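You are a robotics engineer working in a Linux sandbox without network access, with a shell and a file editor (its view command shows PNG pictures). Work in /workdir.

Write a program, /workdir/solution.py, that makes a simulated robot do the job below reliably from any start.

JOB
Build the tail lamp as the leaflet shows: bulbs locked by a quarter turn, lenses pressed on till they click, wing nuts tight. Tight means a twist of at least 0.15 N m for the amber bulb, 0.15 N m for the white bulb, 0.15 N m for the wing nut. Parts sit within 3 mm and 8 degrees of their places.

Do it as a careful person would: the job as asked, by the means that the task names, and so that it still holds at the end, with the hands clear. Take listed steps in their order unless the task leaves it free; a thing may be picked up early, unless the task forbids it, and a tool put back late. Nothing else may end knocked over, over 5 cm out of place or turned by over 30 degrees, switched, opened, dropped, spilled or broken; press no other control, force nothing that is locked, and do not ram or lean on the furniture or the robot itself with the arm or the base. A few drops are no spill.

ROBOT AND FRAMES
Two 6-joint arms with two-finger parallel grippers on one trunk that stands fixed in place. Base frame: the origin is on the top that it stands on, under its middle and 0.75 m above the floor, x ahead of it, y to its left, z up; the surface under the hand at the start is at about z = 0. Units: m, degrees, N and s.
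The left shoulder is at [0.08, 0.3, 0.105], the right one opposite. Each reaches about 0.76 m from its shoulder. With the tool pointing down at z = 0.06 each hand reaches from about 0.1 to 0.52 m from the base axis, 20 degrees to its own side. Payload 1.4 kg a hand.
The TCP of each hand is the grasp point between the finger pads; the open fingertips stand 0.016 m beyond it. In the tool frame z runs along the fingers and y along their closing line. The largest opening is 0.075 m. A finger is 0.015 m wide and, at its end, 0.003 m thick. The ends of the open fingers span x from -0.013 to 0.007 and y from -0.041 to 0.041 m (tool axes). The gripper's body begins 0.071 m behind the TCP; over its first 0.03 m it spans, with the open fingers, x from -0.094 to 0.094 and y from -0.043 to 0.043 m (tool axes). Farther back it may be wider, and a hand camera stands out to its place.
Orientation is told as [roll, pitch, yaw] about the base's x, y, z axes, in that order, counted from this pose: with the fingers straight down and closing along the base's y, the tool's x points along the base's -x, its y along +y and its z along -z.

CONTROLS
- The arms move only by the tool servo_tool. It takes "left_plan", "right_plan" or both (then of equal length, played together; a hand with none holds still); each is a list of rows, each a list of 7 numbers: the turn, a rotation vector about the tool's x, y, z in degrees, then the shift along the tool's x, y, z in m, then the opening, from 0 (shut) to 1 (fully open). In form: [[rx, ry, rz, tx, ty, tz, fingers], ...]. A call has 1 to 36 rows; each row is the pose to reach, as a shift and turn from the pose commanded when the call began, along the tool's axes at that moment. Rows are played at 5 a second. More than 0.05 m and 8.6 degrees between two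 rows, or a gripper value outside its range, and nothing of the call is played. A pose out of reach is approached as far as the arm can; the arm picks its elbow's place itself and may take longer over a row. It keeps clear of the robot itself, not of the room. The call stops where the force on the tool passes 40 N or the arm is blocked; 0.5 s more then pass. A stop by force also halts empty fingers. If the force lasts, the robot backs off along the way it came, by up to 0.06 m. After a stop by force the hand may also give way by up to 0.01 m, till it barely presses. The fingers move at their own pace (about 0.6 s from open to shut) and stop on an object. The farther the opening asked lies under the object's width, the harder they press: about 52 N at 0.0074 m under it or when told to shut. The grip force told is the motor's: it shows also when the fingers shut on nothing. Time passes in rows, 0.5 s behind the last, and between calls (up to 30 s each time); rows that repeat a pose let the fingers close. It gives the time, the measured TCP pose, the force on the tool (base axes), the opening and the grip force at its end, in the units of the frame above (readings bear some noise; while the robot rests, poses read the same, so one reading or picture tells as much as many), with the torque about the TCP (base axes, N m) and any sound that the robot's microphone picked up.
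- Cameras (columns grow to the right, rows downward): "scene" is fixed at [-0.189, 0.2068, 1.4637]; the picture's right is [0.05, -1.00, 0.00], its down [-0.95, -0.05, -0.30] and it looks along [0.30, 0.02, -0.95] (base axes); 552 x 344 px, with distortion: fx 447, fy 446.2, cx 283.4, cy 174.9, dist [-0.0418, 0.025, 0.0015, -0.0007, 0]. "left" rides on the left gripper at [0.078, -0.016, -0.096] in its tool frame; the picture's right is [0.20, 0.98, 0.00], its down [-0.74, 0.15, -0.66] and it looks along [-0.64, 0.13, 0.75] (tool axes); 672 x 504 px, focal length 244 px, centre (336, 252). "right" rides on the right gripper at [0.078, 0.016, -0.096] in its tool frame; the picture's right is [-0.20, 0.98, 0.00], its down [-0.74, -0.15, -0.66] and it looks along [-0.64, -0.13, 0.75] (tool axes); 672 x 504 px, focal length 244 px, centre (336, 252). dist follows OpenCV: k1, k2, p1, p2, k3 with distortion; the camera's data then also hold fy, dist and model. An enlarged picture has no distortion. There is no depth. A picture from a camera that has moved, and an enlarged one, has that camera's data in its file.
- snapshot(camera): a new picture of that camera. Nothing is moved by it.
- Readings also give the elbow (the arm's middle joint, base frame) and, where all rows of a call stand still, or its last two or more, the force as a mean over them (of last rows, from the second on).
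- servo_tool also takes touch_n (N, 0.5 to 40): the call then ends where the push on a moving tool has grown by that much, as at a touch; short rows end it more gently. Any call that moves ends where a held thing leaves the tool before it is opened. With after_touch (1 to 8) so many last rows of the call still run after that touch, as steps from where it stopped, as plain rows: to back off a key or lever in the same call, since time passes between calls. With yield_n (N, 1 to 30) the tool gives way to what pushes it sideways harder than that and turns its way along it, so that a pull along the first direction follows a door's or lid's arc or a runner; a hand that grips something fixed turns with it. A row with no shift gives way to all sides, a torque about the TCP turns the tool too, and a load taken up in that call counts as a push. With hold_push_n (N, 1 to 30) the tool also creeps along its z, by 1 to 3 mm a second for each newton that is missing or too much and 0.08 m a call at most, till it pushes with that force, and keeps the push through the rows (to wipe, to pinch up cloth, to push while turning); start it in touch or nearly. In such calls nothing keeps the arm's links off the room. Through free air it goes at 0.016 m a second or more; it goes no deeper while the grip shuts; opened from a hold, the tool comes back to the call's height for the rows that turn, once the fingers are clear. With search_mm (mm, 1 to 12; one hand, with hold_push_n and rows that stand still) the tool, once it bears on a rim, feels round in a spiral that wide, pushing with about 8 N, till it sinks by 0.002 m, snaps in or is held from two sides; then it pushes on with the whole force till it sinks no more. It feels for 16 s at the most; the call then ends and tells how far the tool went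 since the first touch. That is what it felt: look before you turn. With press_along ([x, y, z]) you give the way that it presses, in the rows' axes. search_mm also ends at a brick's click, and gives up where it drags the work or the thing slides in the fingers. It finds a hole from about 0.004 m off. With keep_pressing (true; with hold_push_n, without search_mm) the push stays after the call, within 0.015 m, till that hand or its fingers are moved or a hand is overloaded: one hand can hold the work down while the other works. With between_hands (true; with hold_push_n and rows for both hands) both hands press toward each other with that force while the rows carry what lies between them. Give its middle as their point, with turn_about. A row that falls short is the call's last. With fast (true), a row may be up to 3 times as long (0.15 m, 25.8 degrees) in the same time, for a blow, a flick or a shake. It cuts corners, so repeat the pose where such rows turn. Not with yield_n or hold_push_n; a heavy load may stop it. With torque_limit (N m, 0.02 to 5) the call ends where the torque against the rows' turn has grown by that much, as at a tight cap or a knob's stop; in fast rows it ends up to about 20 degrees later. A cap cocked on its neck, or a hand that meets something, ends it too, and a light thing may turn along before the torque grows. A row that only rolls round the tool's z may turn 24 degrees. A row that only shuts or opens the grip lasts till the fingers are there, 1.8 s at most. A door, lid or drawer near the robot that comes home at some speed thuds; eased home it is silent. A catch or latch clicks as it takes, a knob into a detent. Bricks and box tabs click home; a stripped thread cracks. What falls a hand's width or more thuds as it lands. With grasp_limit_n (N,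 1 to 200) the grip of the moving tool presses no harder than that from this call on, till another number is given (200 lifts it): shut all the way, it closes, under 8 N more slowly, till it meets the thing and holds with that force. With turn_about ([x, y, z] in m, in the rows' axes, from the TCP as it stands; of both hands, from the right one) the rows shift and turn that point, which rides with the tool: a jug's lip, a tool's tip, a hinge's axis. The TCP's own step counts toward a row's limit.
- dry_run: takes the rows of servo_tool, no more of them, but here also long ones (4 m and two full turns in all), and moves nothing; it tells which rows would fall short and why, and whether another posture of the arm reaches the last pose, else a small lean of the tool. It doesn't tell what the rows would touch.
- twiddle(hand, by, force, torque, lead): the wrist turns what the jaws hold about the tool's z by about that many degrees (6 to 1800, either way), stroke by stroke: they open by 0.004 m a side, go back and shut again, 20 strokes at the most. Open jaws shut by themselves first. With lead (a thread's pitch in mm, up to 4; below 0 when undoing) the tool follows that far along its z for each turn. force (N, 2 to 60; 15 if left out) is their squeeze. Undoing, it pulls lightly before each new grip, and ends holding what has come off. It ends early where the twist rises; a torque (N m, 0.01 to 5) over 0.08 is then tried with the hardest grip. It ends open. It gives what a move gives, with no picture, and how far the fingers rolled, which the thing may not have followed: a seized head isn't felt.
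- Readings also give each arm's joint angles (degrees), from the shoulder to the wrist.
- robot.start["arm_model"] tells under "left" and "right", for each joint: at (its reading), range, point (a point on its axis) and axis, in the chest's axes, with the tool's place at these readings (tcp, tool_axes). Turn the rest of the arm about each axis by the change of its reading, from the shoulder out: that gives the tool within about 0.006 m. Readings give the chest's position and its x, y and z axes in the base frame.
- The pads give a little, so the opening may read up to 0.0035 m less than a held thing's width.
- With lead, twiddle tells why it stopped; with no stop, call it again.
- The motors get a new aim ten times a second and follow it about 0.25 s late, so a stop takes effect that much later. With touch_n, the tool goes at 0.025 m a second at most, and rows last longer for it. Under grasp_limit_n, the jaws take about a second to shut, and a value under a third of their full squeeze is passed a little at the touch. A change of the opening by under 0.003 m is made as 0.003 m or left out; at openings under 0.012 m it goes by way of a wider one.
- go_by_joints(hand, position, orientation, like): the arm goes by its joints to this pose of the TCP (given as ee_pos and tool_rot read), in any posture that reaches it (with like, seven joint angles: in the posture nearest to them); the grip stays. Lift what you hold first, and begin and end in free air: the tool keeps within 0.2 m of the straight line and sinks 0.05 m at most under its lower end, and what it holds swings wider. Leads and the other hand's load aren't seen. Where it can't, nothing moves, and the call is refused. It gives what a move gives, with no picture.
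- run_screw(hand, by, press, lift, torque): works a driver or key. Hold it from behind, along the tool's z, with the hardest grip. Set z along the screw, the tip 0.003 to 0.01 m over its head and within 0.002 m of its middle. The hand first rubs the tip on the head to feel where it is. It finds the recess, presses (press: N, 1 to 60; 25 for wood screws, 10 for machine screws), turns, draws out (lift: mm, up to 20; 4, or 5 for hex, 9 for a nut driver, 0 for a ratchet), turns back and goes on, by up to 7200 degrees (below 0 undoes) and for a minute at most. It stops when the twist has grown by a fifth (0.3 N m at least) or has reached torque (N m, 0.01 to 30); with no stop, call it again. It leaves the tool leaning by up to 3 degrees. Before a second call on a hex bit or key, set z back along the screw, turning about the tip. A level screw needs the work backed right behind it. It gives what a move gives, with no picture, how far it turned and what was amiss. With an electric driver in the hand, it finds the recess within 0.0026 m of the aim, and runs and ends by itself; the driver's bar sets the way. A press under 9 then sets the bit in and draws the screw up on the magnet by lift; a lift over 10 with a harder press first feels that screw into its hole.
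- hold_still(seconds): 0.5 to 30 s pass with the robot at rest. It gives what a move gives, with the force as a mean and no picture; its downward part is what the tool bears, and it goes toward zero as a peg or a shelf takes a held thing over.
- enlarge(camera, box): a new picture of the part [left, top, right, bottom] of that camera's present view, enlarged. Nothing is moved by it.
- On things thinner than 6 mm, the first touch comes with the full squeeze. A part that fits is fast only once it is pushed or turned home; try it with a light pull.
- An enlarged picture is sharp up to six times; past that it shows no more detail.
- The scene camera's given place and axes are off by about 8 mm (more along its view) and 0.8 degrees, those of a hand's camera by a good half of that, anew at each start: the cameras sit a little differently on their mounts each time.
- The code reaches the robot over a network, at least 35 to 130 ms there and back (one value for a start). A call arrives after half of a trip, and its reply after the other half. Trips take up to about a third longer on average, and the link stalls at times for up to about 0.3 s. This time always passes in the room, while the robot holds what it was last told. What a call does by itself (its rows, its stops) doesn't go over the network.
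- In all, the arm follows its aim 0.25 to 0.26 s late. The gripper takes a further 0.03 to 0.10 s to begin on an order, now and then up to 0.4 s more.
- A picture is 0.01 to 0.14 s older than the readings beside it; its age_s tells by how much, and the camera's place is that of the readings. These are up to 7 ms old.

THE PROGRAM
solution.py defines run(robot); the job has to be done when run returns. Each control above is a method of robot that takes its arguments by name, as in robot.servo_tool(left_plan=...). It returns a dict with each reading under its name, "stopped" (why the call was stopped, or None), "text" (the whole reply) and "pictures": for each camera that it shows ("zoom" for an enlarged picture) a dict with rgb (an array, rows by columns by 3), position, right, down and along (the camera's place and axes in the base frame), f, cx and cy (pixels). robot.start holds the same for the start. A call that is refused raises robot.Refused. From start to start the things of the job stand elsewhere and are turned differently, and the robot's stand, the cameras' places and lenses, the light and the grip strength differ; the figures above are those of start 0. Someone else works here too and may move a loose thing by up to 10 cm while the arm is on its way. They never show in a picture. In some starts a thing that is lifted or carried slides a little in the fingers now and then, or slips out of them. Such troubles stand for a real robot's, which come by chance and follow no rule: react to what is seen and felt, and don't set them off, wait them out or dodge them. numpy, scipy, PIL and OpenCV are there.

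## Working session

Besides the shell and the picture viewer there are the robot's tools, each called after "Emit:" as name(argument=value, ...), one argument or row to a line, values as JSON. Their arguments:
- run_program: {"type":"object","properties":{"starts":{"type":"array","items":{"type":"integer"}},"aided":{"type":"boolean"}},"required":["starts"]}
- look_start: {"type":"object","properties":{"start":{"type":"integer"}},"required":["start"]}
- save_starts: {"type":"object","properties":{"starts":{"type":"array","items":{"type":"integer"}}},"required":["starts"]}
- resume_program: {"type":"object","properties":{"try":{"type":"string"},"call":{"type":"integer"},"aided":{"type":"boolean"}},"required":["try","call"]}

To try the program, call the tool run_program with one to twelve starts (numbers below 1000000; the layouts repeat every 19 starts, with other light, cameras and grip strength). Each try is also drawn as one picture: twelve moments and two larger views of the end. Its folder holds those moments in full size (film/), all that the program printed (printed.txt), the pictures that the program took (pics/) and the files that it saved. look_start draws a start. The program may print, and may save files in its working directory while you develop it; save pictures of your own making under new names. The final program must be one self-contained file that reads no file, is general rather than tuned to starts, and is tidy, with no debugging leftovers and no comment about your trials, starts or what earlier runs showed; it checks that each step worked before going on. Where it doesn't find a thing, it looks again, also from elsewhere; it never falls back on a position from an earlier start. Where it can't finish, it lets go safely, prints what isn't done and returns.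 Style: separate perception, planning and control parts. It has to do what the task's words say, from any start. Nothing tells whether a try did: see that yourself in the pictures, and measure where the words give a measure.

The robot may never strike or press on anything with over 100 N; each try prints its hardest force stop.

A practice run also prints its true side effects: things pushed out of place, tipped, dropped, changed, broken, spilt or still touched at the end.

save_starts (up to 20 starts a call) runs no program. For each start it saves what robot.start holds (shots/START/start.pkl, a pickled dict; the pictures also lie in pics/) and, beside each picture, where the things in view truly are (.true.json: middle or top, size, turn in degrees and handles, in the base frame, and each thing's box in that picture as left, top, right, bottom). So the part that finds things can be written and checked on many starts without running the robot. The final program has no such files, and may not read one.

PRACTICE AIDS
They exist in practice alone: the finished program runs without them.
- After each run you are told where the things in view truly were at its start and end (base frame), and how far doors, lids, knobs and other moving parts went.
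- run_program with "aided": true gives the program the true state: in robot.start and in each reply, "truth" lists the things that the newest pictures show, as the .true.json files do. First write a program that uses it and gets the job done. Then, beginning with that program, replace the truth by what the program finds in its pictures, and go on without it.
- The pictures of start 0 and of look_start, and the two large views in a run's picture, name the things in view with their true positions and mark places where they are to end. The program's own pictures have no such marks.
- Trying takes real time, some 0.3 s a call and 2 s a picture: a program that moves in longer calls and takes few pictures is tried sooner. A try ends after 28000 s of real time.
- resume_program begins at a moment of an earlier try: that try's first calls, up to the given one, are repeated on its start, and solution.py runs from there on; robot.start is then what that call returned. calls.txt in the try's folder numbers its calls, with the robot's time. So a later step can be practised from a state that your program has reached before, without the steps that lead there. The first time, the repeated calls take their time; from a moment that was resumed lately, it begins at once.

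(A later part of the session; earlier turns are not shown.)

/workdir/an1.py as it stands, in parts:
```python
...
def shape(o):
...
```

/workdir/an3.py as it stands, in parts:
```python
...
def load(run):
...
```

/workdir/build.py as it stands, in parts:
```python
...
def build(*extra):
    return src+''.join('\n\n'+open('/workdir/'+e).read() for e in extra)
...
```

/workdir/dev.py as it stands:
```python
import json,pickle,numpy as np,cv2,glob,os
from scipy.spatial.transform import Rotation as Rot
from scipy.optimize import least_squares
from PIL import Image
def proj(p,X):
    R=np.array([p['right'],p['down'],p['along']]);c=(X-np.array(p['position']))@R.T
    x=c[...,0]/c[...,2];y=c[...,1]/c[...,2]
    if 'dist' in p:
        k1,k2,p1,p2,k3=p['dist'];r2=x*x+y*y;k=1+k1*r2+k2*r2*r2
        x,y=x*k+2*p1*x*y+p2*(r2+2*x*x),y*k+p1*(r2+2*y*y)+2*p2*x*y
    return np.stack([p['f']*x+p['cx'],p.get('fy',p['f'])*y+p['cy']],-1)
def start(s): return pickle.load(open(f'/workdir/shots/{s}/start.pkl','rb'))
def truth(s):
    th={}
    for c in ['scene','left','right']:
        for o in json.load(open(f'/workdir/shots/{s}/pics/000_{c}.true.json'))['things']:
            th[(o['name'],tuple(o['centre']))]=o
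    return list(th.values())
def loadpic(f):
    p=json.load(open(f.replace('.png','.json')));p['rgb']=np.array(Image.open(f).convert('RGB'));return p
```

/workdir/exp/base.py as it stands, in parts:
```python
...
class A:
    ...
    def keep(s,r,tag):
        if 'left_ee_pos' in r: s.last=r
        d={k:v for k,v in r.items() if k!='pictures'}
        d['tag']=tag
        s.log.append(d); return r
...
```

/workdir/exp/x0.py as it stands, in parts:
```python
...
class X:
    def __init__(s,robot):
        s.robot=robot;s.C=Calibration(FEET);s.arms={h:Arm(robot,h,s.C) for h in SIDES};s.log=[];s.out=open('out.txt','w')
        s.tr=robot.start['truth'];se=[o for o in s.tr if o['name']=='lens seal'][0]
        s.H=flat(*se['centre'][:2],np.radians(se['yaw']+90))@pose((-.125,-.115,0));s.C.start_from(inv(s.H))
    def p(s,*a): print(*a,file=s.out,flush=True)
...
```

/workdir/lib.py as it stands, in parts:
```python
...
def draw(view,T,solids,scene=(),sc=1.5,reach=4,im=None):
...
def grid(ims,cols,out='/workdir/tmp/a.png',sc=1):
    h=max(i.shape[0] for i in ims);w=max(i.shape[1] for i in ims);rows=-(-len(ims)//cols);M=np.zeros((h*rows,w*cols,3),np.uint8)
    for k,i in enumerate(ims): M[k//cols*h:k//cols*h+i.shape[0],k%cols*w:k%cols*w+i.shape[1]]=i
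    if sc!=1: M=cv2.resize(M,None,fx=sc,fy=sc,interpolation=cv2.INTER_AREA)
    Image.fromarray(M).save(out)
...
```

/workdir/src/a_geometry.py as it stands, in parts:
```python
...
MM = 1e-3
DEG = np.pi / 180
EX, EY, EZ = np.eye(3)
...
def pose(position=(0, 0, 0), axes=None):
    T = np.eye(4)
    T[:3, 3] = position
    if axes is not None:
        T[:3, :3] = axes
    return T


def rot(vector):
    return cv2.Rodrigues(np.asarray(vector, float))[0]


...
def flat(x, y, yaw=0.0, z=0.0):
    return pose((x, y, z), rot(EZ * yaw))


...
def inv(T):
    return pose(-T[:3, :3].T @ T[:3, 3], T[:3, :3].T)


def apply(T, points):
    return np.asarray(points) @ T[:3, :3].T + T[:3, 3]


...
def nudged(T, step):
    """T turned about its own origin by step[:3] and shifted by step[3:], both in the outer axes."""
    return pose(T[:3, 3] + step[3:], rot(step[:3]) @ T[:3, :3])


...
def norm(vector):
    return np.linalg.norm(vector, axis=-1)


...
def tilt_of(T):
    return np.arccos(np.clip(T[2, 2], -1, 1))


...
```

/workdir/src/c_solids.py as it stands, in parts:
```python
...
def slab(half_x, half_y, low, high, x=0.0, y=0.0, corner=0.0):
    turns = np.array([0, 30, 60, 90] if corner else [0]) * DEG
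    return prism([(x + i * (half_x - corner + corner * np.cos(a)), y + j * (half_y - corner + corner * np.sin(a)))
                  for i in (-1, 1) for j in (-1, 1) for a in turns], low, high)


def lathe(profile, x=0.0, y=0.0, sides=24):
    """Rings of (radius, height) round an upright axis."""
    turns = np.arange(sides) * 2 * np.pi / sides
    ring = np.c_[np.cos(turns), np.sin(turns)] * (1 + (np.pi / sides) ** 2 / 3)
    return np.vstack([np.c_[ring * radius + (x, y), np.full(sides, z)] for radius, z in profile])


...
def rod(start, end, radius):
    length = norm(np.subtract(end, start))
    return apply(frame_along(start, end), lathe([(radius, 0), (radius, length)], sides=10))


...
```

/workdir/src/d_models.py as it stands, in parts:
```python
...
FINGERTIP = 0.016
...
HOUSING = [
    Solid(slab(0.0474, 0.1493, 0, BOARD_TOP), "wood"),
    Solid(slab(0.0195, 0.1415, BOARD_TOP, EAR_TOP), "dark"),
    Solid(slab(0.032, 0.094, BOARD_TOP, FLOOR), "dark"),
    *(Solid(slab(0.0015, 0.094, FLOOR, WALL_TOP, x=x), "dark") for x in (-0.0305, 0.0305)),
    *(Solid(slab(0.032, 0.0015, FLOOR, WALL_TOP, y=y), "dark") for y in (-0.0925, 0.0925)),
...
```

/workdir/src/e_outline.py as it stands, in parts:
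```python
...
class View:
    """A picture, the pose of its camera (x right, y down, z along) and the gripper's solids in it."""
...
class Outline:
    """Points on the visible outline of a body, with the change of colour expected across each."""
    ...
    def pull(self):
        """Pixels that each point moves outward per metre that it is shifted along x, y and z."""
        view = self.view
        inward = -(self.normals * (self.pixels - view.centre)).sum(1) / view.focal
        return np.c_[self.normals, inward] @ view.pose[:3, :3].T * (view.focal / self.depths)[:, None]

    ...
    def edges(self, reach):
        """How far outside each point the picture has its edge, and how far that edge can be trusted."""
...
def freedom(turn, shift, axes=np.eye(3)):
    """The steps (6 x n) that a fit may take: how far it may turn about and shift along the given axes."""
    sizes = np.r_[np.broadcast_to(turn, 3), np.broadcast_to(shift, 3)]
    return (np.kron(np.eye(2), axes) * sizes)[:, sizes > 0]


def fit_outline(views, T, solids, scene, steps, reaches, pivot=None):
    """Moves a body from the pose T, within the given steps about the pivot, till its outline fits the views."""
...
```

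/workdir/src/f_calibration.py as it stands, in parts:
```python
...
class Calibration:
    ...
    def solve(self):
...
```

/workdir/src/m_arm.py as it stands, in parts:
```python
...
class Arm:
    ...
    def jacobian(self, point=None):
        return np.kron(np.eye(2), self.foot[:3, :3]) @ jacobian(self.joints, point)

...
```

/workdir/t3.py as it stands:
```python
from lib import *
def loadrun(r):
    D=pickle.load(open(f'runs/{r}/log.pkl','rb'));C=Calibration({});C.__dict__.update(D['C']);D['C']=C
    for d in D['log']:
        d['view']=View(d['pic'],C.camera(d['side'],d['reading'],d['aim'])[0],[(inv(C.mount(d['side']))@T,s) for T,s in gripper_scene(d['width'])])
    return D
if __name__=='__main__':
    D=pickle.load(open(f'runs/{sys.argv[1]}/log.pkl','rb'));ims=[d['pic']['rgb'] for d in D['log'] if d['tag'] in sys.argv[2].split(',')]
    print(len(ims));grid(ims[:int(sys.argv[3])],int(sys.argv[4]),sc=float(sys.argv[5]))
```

View /workdir/tmp/b.png

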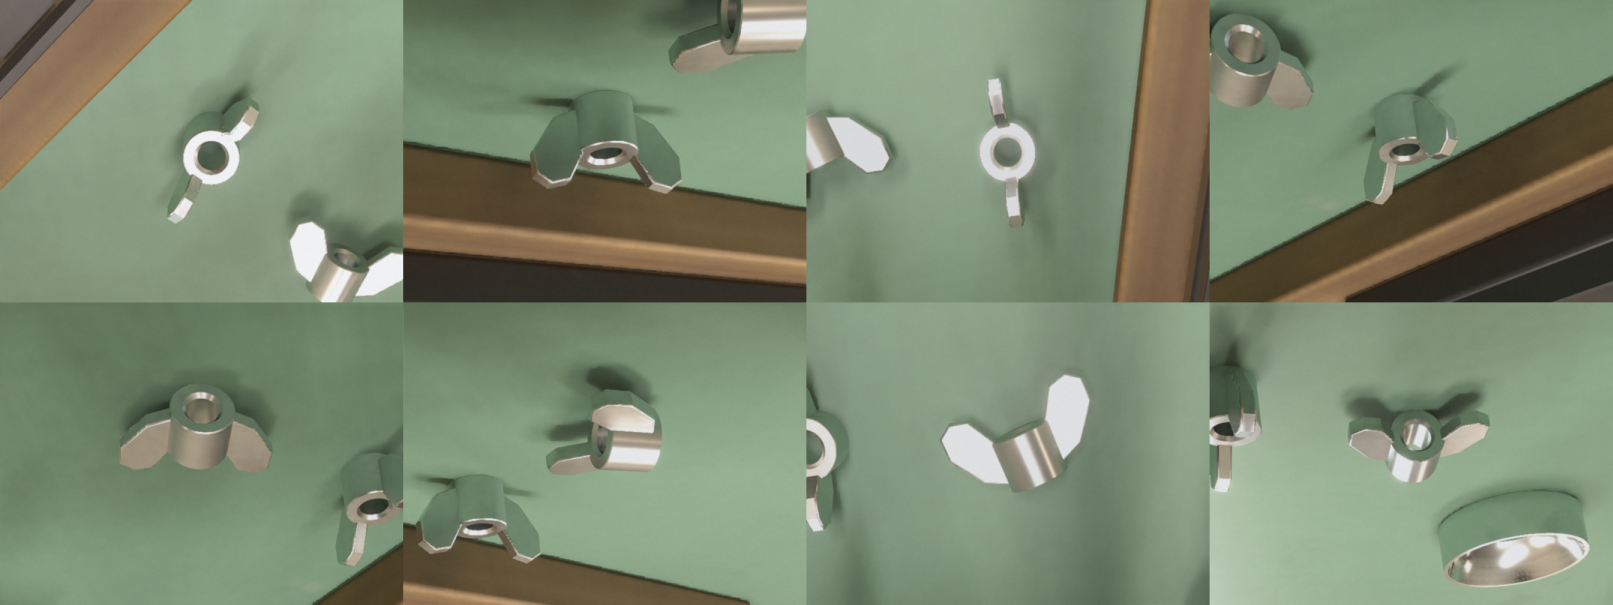

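View /workdir/tmp/a.png

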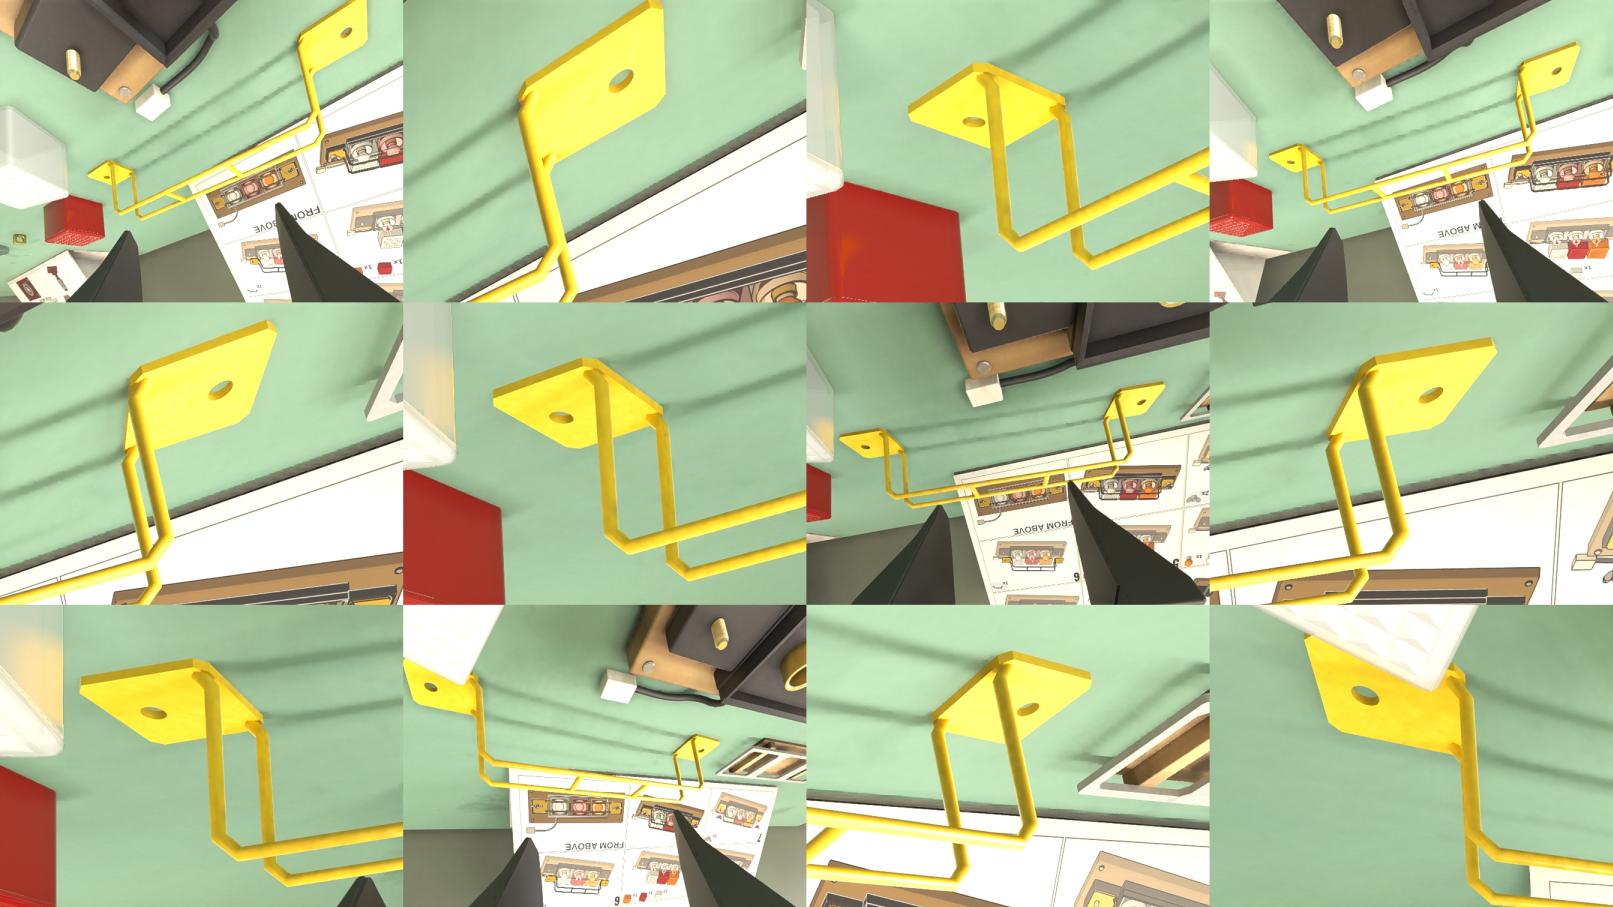

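```bash
cd /workdir; python3 - <<'EOF'
from lib import *
D=pickle.load(open('runs/008_start4/log.pkl','rb'));g=lambda t:[d['pic']['rgb'] for d in D['log'] if d['tag']==t]
grid(g('bulb')[:6]+g('reflector')[:3]+g('lens')[:9:2][:4]+g('seal')[:2]+g('holder')[:1],4,sc=.6)
EOF
```

```text
(no output)
```

View /workdir/tmp/a.png

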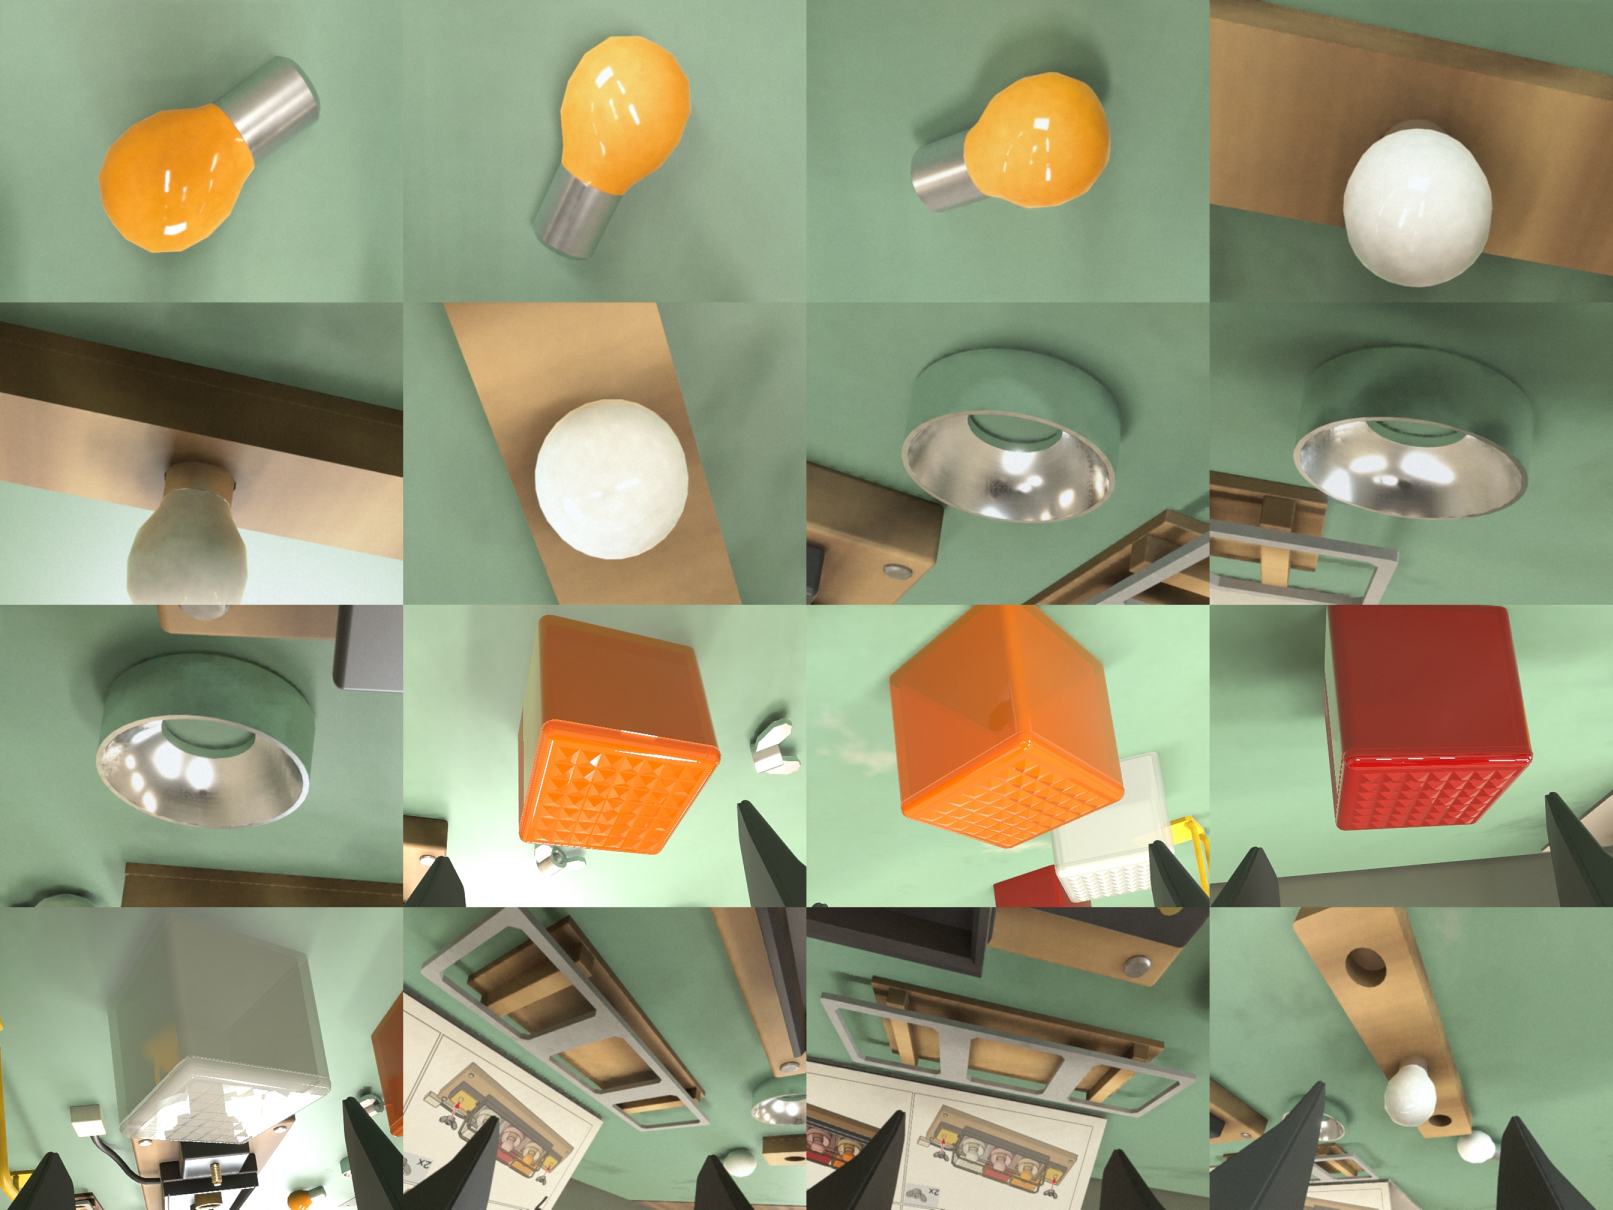

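```bash
cd /workdir; cat > sf.py <<'EOF'
from t3 import *
class PS:  # light solid for derivatives
    def __init__(s,points,m,traced=True): s.points=np.asarray(points,float)
def shapefit(build,P,objs,sig=.002,its=10,fixed=(),show=None,free=(0,0,.15),sh=(.004,.004,0),sc=.6,first=(40,20,10,5),cols=4):
    """objs: list of [T, views, scene]"""
    keys=[k for k in P if k not in fixed];P0=dict(P);CS=np.r_[[.12*DEG]*3,[.6*MM]*3]
    mm=lambda P:{k:v*MM for k,v in P.items()}
    for it in range(its):
        S=build(mm(P),Solid);base=build(mm(P),PS);dS=[build(mm({**P,k:P[k]+.01}),PS) for k in keys]
        off=np.cumsum([0]+[len(s.points) for s in base]);cat=lambda S:np.vstack([s.points for s in S]);dV=np.stack([(cat(d)-cat(base))/.01 for d in dS],-1)
        n=len(keys);st=freedom(free,sh);m=st.shape[1];N=n+m*len(objs);A=np.eye(N)*.01;b=np.zeros(N)
        A[:n,:n]=np.eye(n)/(sig*1e3)**2;b[:n]=np.array([P0[k]-P[k] for k in keys])/(sig*1e3)**2;scs=[];ims=[]
        for i,ob in enumerate(objs):
            if it==0 and first: ob[0]=fit_outline(ob[1],ob[0],S,ob[2],st,first).pose
            for v in ob[1]:
                f=fit_outline([v],ob[0],S,ob[2],np.diag(CS),(16,8,6) if it<its//2 else (10,5,4),v.pose[:3,3]);scs.append(f.score)
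                if it==its-1: ims.append(draw(v,f.pose,S,ob[2],sc=1))
                o=Outline(v,f.pose,S,ob[2],4)
                if len(o.points)<15 or (it>=its//2 and f.score<.3): continue
                r=8 if it<its//2 else 4;d,w=o.edges(r);w=w/(1+(d/(r/3))**2)*.25
                a=off[o.solid];D=dV[a+o.corners[:,0]]*(1-o.share)[:,None,None]+dV[a+o.corners[:,1]]*o.share[:,None,None]
                J=np.zeros((len(d),N));J[:,:n]=np.einsum('nc,nck->nk',o.pull()@f.pose[:3,:3],D);J[:,n+m*i:n+m*i+m]=o.jacobian(f.pose[:3,3])@st
                Jc=o.jacobian(v.pose[:3,3]);Ai=np.linalg.inv((Jc.T*w)@Jc+np.diag(CS**-2.));B=(Jc.T*w)@J
                A+=(J.T*w)@J-B.T@Ai@B;b+=(J.T*w)@d-B.T@Ai@((Jc.T*w)@d-f.step/CS**2)
        x=np.linalg.solve(A,b)
        for k,e in zip(keys,x): P[k]+=e
        for i,ob in enumerate(objs): ob[0]=nudged(ob[0],st@x[n+m*i:n+m*i+m])
    sd=np.sqrt(np.diag(np.linalg.inv(A)))
    print(' '.join(f'{k}={P[k]:.2f}({s:.2f})' for k,s in zip(keys,sd)),'score',np.percentile(scs,[10,50,90]))
    if show: grid(ims[show],cols,sc=sc)
    return P
def gather(tag,name,mk,runs=('008_start4','008_start17'),near=.02):
    objs=[]
    for r in runs:
        D=RUNS.setdefault(r,None) or loadrun(r);RUNS[r]=D
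        for o in (D['tr'] if name else [None]):
            if name and not o['name'].endswith(name): continue
            T=inv(D['H'])@flat(*o['centre'][:2],o['yaw']*DEG) if name else np.eye(4)
            vs=[d['view'] for d in D['log'] if d['tag']==tag and (not name or (d['around'] is not None and norm(d['around'][:2]-T[:2,3])<near))]
            T=mk(T,o)
            if vs and T is not None: objs.append([T,vs,[] if tag=='housing' else [(np.eye(4),HOUSING)]])
    return objs
RUNS={}
def housing(p,S):
    return [S(slab(p['bx'],p['by'],0,p['bz']),'wood'),S(slab(p['ex'],p['ey'],p['bz'],p['ez']),'dark'),S(slab(p['lx'],p['ly'],p['bz'],p['fl']),'dark'),
     *(S(slab(.0015,p['ty'],p['fl'],p['tz'],x=k*(p['tx']-.0015)),'dark') for k in(-1,1)),*(S(slab(p['tx'],.0015,p['fl'],p['tz'],y=k*(p['ty']-.0015)),'dark') for k in(-1,1)),
     *(S(lathe([(p['sr'],p['fl']),(p['sr'],p['sz'])],y=k*p['sp']),'brass') for k in(-1,0,1)),*(S(lathe([(p['dr'],p['ez']),(p['dr'],p['dz'])],y=k*p['dy'],sides=12),'brass') for k in(-1,1))]
def seal(p,S):
    z=(p['z0'],p['z1'])
    return [*(S(slab((p['hx']-p['wx'])/2,p['hy']-.003,*z,x=k*(p['hx']+p['wx'])/2),'rubber') for k in(-1,1)),*(S(slab(p['hx']-.003,(p['hy']-p['we'])/2,*z,y=k*(p['hy']+p['we'])/2),'rubber') for k in(-1,1)),
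      *(S(slab(p['hx']-.001,(p['b1']-p['b0'])/2,*z,y=k*(p['b1']+p['b0'])/2),'rubber') for k in(-1,1)),S(slab(p['rx'],p['ry'],0,p['rz']),'wood'),*(S(slab(p['rx'],.004,0,p['z0'],y=k*p['ly']),'wood',False) for k in(-1,1))]
def holder(p,S): return [S(slab(p['hx'],p['hy'],0,p['z']),'wood')]+[S(lathe([(p['r'],p['z']),(p['r'],p['z']+.0002)],x=k*p['p']),'dark') for k in(-1,0,1)]
def guard(p,S):
    s=[]
    for j in(-1,1):
        s.append(S(slab(p['fx'],(p['f1']-p['f0'])/2,0,p['fz'],y=j*(p['f1']+p['f0'])/2,corner=.002),'yellow'))
        s.append(S(lathe([(p['hr'],p['fz']),(p['hr'],p['fz']+.0001)],y=j*p['hy']),'table',False))
        s.append(S(rod((-p['x'],j*p['ry'],p['z']),(p['x'],j*p['ry'],p['z']),p['r']),'yellow'))
        s.append(S(rod((j*p['x'],-p['y2'],p['z']),(j*p['x'],p['y2'],p['z']),p['r']),'yellow'))
        for i in(-1,1):
            pts=[(i*p['x'],j*p['y0'],.002),(i*p['x'],j*p['y1'],p['z0']),(i*p['x'],j*p['y1'],p['z1']),(i*p['x'],j*p['y2'],p['z'])]
            s+=[S(rod(a,b,p['r']),'yellow') for a,b in zip(pts,pts[1:])]
    return s
ZB=np.array([15,18,22,27,32,37,41,44])
def bulb(m): return lambda p,S:[S(lathe([(p['rb']-.0008,0),(p['rb'],.0008),(p['rb'],.016)]),'steel'),S(lathe([(p[f'r{z}'],z*MM) for z in ZB[:3]]),m),S(lathe([(p[f'r{z}'],z*MM) for z in ZB[2:]]+[(.002,p['top'])]),m)]
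def lens(m): return lambda p,S:[S(np.vstack([slab(p['h'],p['h'],0,p['z0'],corner=p['c']),slab(p['t'],p['t'],p['z0'],p['z'],corner=p['c'])]),m)]
def refl(p,S): return [S(lathe([(p['r'],p['z']-.0003),(p['r'],p['z'])],sides=32),'steel')]
if __name__=='__main__':
    w=sys.argv[1:]
    if 'h' in w: shapefit(housing,dict(bx=47.4,by=149.3,bz=18,ex=19.5,ey=141.5,ez=32,lx=32.5,ly=94.5,fl=32,tx=32,ty=94,tz=42,sr=9.5,sz=43,sp=62,dr=3,dz=45,dy=126),gather('housing',None,lambda T,o:T),fixed=('sp',),show=slice(1,32,4),free=(.003,.003,.003),sh=(.002,.002,.001),first=None,its=14)
    if 's' in w: shapefit(seal,dict(hx=28,hy=90,wx=23.5,we=85.5,b0=23,b1=39,z0=12,z1=15,rx=34,ry=65,rz=4,ly=54),gather('seal','lens seal',lambda T,o:T@flat(0,0,np.pi/2)),fixed=('z0','z1','ly'),show=slice(0,8))
    if 'o' in w: shapefit(holder,dict(hx=82,hy=15,z=16,r=8,p=56),[[flat(0,.295),[d['view'] for d in loadrun(r)['log'] if d['tag']=='holder'],[]] for r in('008_start4','008_start17')],sig=.004,show=slice(0,8),its=14)
    if 'g' in w: shapefit(guard,dict(fx=18,f0=101,f1=138,fz=2.5,hr=3.5,hy=126,ry=31,x=14,z=62,r=2,y0=104,y1=101,y2=94,z0=7,z1=55),gather('guard','guard',lambda T,o:T@flat(0,0,np.pi/2),near=.15),sig=.003,its=14,show=slice(0,24,3),fixed=('hr',))
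    if 'b' in w:
        P=dict(rb=7.5,r15=7.8,r18=9,r22=10.8,r27=12.6,r32=13,r37=11.8,r41=9,r44=5.5,top=46)
        def lying(sg): return lambda T,o:(T@flat(0,0,sg)@pose((0,0,.011),rot(EY*80*DEG))@pose((0,0,-.023))) if o['tilt']>45 else None
        for nm in('amber','white'):
            objs=gather('bulb',nm+' bulb',lying(0))
            for ob in objs:
                c=apply(ob[0],(0,0,.023));fs=[fit_outline(ob[1],pose(c)@flat(0,0,a)@pose(-c)@ob[0],bulb(nm)({k:v*MM for k,v in P.items()},Solid),[],freedom((0,0,.1),(.002,.002,0)),(30,10,5)) for a in np.arange(4)*np.pi/2]
                k=int(np.argmax([f.score for f in fs]));ob[0]=fs[k].pose;print(k,fs[k].score)
            shapefit(bulb(nm),dict(P),objs,show=slice(0,8),first=None);print([(round(tilt_of(o[0])/DEG,1),o[0][2,3].round(4)) for o in objs])
    if 'l' in w:
        for nm in('amber','red'): shapefit(lens(nm),dict(h=28,c=3,z0=49,z=52,t=25),gather('lens',nm+' lens',lambda T,o:T),show=slice(0,8))
        shapefit(refl,dict(r=23,z=14),gather('reflector','reflector',lambda T,o:T),free=(0,0,0))
EOF
python3 sf.py h s o l; python3 sf.py b; cp tmp/a.png tmp/b.png; python3 sf.py g
```

```text
bx=47.32(0.03) by=149.44(0.06) bz=17.74(0.06) ex=19.35(0.03) ey=141.47(0.05) ez=31.37(0.06) lx=31.97(0.04) ly=94.31(0.06) fl=31.82(0.05) tx=31.95(0.03) ty=94.00(0.06) tz=41.69(0.06) sr=9.86(0.02) sz=43.47(0.06) dr=2.78(0.03) dz=43.94(0.09) dy=126.09(0.06) score [0.63 0.76 0.89]
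hx=28.50(0.06) hy=90.47(0.14) wx=23.81(0.05) we=85.92(0.13) b0=23.66(0.06) b1=38.72(0.07) rx=30.06(0.07) ry=70.16(0.12) rz=3.91(0.06) score [0.84 0.92 0.93]
hx=78.13(0.14) hy=17.97(0.04) z=15.33(0.11) r=7.14(0.21) p=53.80(0.36) score [0.66 0.7  0.73]
h=27.71(0.05) c=3.14(0.15) z0=49.22(0.16) z=50.92(0.26) t=25.82(0.41) score [0.62 0.92 1.  ]
h=27.69(0.08) c=3.30(0.25) z0=49.03(0.18) z=50.50(0.12) t=26.46(0.14) score [0.71 0.78 0.92]
r=22.97(0.03) z=14.30(0.20) score [0.82 0.98 1.  ]
3 0.11602870813397129
2 0.14002642007926025
rb=6.19(0.10) r15=7.34(0.11) r18=8.60(0.12) r22=10.82(0.06) r27=12.67(0.06) r32=12.98(0.05) r37=11.91(0.06) r41=9.32(0.09) r44=4.05(0.17) top=44.20(0.09) score [0.21 0.41 0.64]
[(np.float64(80.0), np.float64(0.007)), (np.float64(80.0), np.float64(0.007))]
1 0.1863013698630137
1 0.13737075332348597
1 0.1085972850678733
rb=7.14(0.06) r15=7.00(0.11) r18=9.00(2.00) r22=10.52(0.04) r27=12.55(0.04) r32=13.02(0.03) r37=12.20(0.04) r41=9.85(0.07) r44=6.00(0.14) top=44.99(0.08) score [0.21 0.42 0.62]
[(np.float64(80.0), np.float64(0.007)), (np.float64(80.0), np.float64(0.007)), (np.float64(80.0), np.float64(0.007))]
fx=17.99(0.03) f0=98.36(0.07) f1=138.32(0.08) fz=3.18(0.05) hy=126.00(3.00) ry=31.26(0.05) x=14.06(0.01) z=60.95(0.04) r=1.99(0.00) y0=103.49(0.29) y1=98.46(0.06) y2=92.47(0.08) z0=7.58(0.09) z1=54.87(0.06) score [0.78 0.92 0.96]
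```

View /workdir/tmp/a.png

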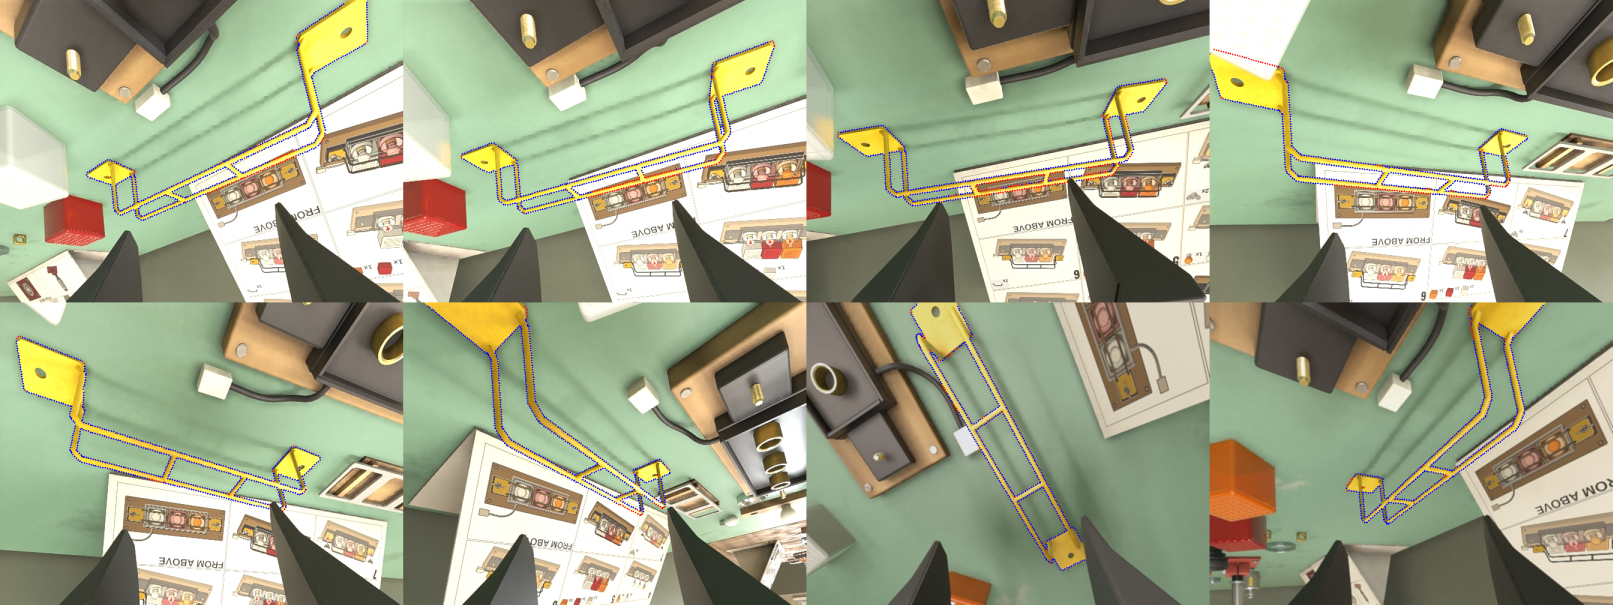

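```bash
cd /workdir; cat > sf2.py <<'EOF'
from sf import *
def spin(objs,S,c0,n=18,r=(30,10,5),t=.002):
    for ob in objs:
        c=apply(ob[0],c0);fs=[fit_outline(ob[1],pose(c)@flat(0,0,a)@pose(-c)@ob[0],S,ob[2],freedom((0,0,.12),(t,t,0)),r) for a in np.arange(n)*2*np.pi/n]
        k=int(np.argmax([f.score for f in fs]));ob[0]=fs[k].pose;print(k,round(fs[k].score,2),end='; ')
mmm=lambda P:{k:v*MM for k,v in P.items()}
w=sys.argv[1:]
if 'b' in w:
    P=dict(rb=7.5,r15=7.8,r18=9,r22=10.8,r27=12.6,r32=13,r37=11.8,r41=9,r44=5.5,top=46)
    for nm in('amber','white'):
        objs=gather('bulb',nm+' bulb',lambda T,o:(T@pose((0,0,.0112),rot(EY*80*DEG))@pose((0,0,-.023))) if o['tilt']>45 else None)
        spin(objs,bulb(nm)(mmm(P),Solid),(0,0,.023))
        shapefit(bulb(nm),dict(P),objs,show=slice(0,8),first=None,free=(.03,.03,.1),sh=(.003,.003,.001));print([(round(tilt_of(o[0])/DEG,1),o[0][2,3].round(4)) for o in objs])
def wing(p): return [(p[f'x{k}'],p[f'z{k}']) for k in range(7)]
def nutlying(p,S):
    t=p['t']
    return [S([(k*x,y,z) for x,z in wing(p) for y in(t-.0002,t)],'steel') for k in(-1,1)]+[S(lathe([(p['r'],0),(p['r'],p['h'])]),'steel')]
if 'n' in w:
    P=dict(t=1.5,r=6.5,h=11,x0=6,z0=2,x1=11,z1=4,x2=15.5,z2=10,x3=16,z3=15,x4=13,z4=18,x5=9.5,z5=17,x6=5,z6=10)
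    objs=gather('nut','wing nut',lambda T,o:(T@pose((0,0,.0065),rot(EX*90*DEG))@pose((0,0,-.009))) if o['tilt']>45 else None)
    spin(objs,nutlying(mmm(P),Solid),(0,0,.009))
    shapefit(nutlying,P,objs,show=slice(0,12),first=None,its=16,fixed=('t','x6','x0'))
def fingers(p,S):
    out=[]
    for sd in(-1,1):
        c=lambda h,b,f,i,o:[(x,sd*(p['w']+y),FINGERTIP-h) for x in(b,f) for y in(i,o)]
        out.append(S(c(p['h0'],p['b0'],p['f0'],p['i0'],p['o0'])+c(p['h1'],p['b1'],p['f1'],0,p['o1'])+c(p['h2'],p['b2'],p['f2'],0,p['o2']),'finger'))
        out.append(S(c(p['h2'],p['b2'],p['f2'],0,p['o2'])+c(.044,-.039,.007,p['i3'],p['o3']),'finger'))
    return out
if 'f' in w:
    objs=[]
    for run,h,p,cam,mount,H in pickle.load(open('tmp/keep.pkl','rb'))[::7]:
        v=View(p,pose((0,0,1.),rot(EX*np.pi))@mount);objs.append(v)
    for r in('008_start4','008_start17'):
        D=loadrun(r)
        for d in D['log'][::3]+[d for d in D['log'] if d['tag']=='fingers']:
            if d['tag'] in('fingers','housing','lens','seal','holder'): objs.append(View(d['pic'],pose((0,0,1.),rot(EX*np.pi))@D['C'].mount(d['side'])))
    P=dict(w=37.5,h0=0,b0=-4,f0=3.5,i0=0,o0=2,h1=3,b1=-7.5,f1=6.3,o1=2.8,h2=20,b2=-17,f2=7,o2=5.4,i3=1,o3=16)
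    shapefit(fingers,P,[[pose((0,0,1.),rot(EX*np.pi)),objs,[]]],fixed=('w','h0'),free=(0,0,1e-5),sh=(1e-6,1e-6,1e-6),first=None,show=slice(-8,None),sig=.0015)
EOF
python3 sf2.py b; python3 sf2.py f; cp tmp/a.png tmp/b.png; python3 sf2.py n
```

```text
11 0.26; 5 0.28; rb=6.77(0.08) r15=6.57(0.10) r18=8.24(0.08) r22=10.44(0.05) r27=12.54(0.04) r32=12.95(0.04) r37=12.08(0.05) r41=9.67(0.09) r44=5.14(0.19) top=44.76(0.10) score [0.58 0.62 0.74]
[(np.float64(82.9), np.float64(0.0092)), (np.float64(80.7), np.float64(0.0091))]
7 0.22; 7 0.14; 6 0.19; rb=7.38(0.06) r15=7.18(0.13) r18=8.28(0.08) r22=10.60(0.04) r27=12.54(0.03) r32=12.91(0.03) r37=12.09(0.04) r41=9.68(0.07) r44=5.40(0.15) top=44.76(0.09) score [0.51 0.63 0.7 ]
[(np.float64(80.7), np.float64(0.0073)), (np.float64(80.0), np.float64(0.0092)), (np.float64(80.6), np.float64(0.0086))]
b0=-3.82(1.25) f0=3.67(1.25) i0=0.55(0.07) o0=2.00(1.50) h1=1.29(0.16) b1=-4.78(0.19) f1=6.56(0.12) o1=2.83(0.06) h2=20.17(0.24) b2=-20.78(0.23) f2=6.50(0.16) o2=6.09(0.11) i3=0.98(0.07) o3=13.08(0.11) score [0.35 0.51 0.74]
17 0.3; 0 0.16; 17 0.26; r=6.52(0.03) h=10.32(0.06) z0=1.71(0.09) x1=11.00(0.10) z1=3.97(0.10) x2=15.89(0.06) z2=10.85(0.11) x3=15.74(0.06) z3=15.67(0.09) x4=12.95(0.11) z4=17.47(0.06) x5=9.22(0.08) z5=16.55(0.08) z6=9.75(0.13) score [0.57 0.71 0.76]
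```

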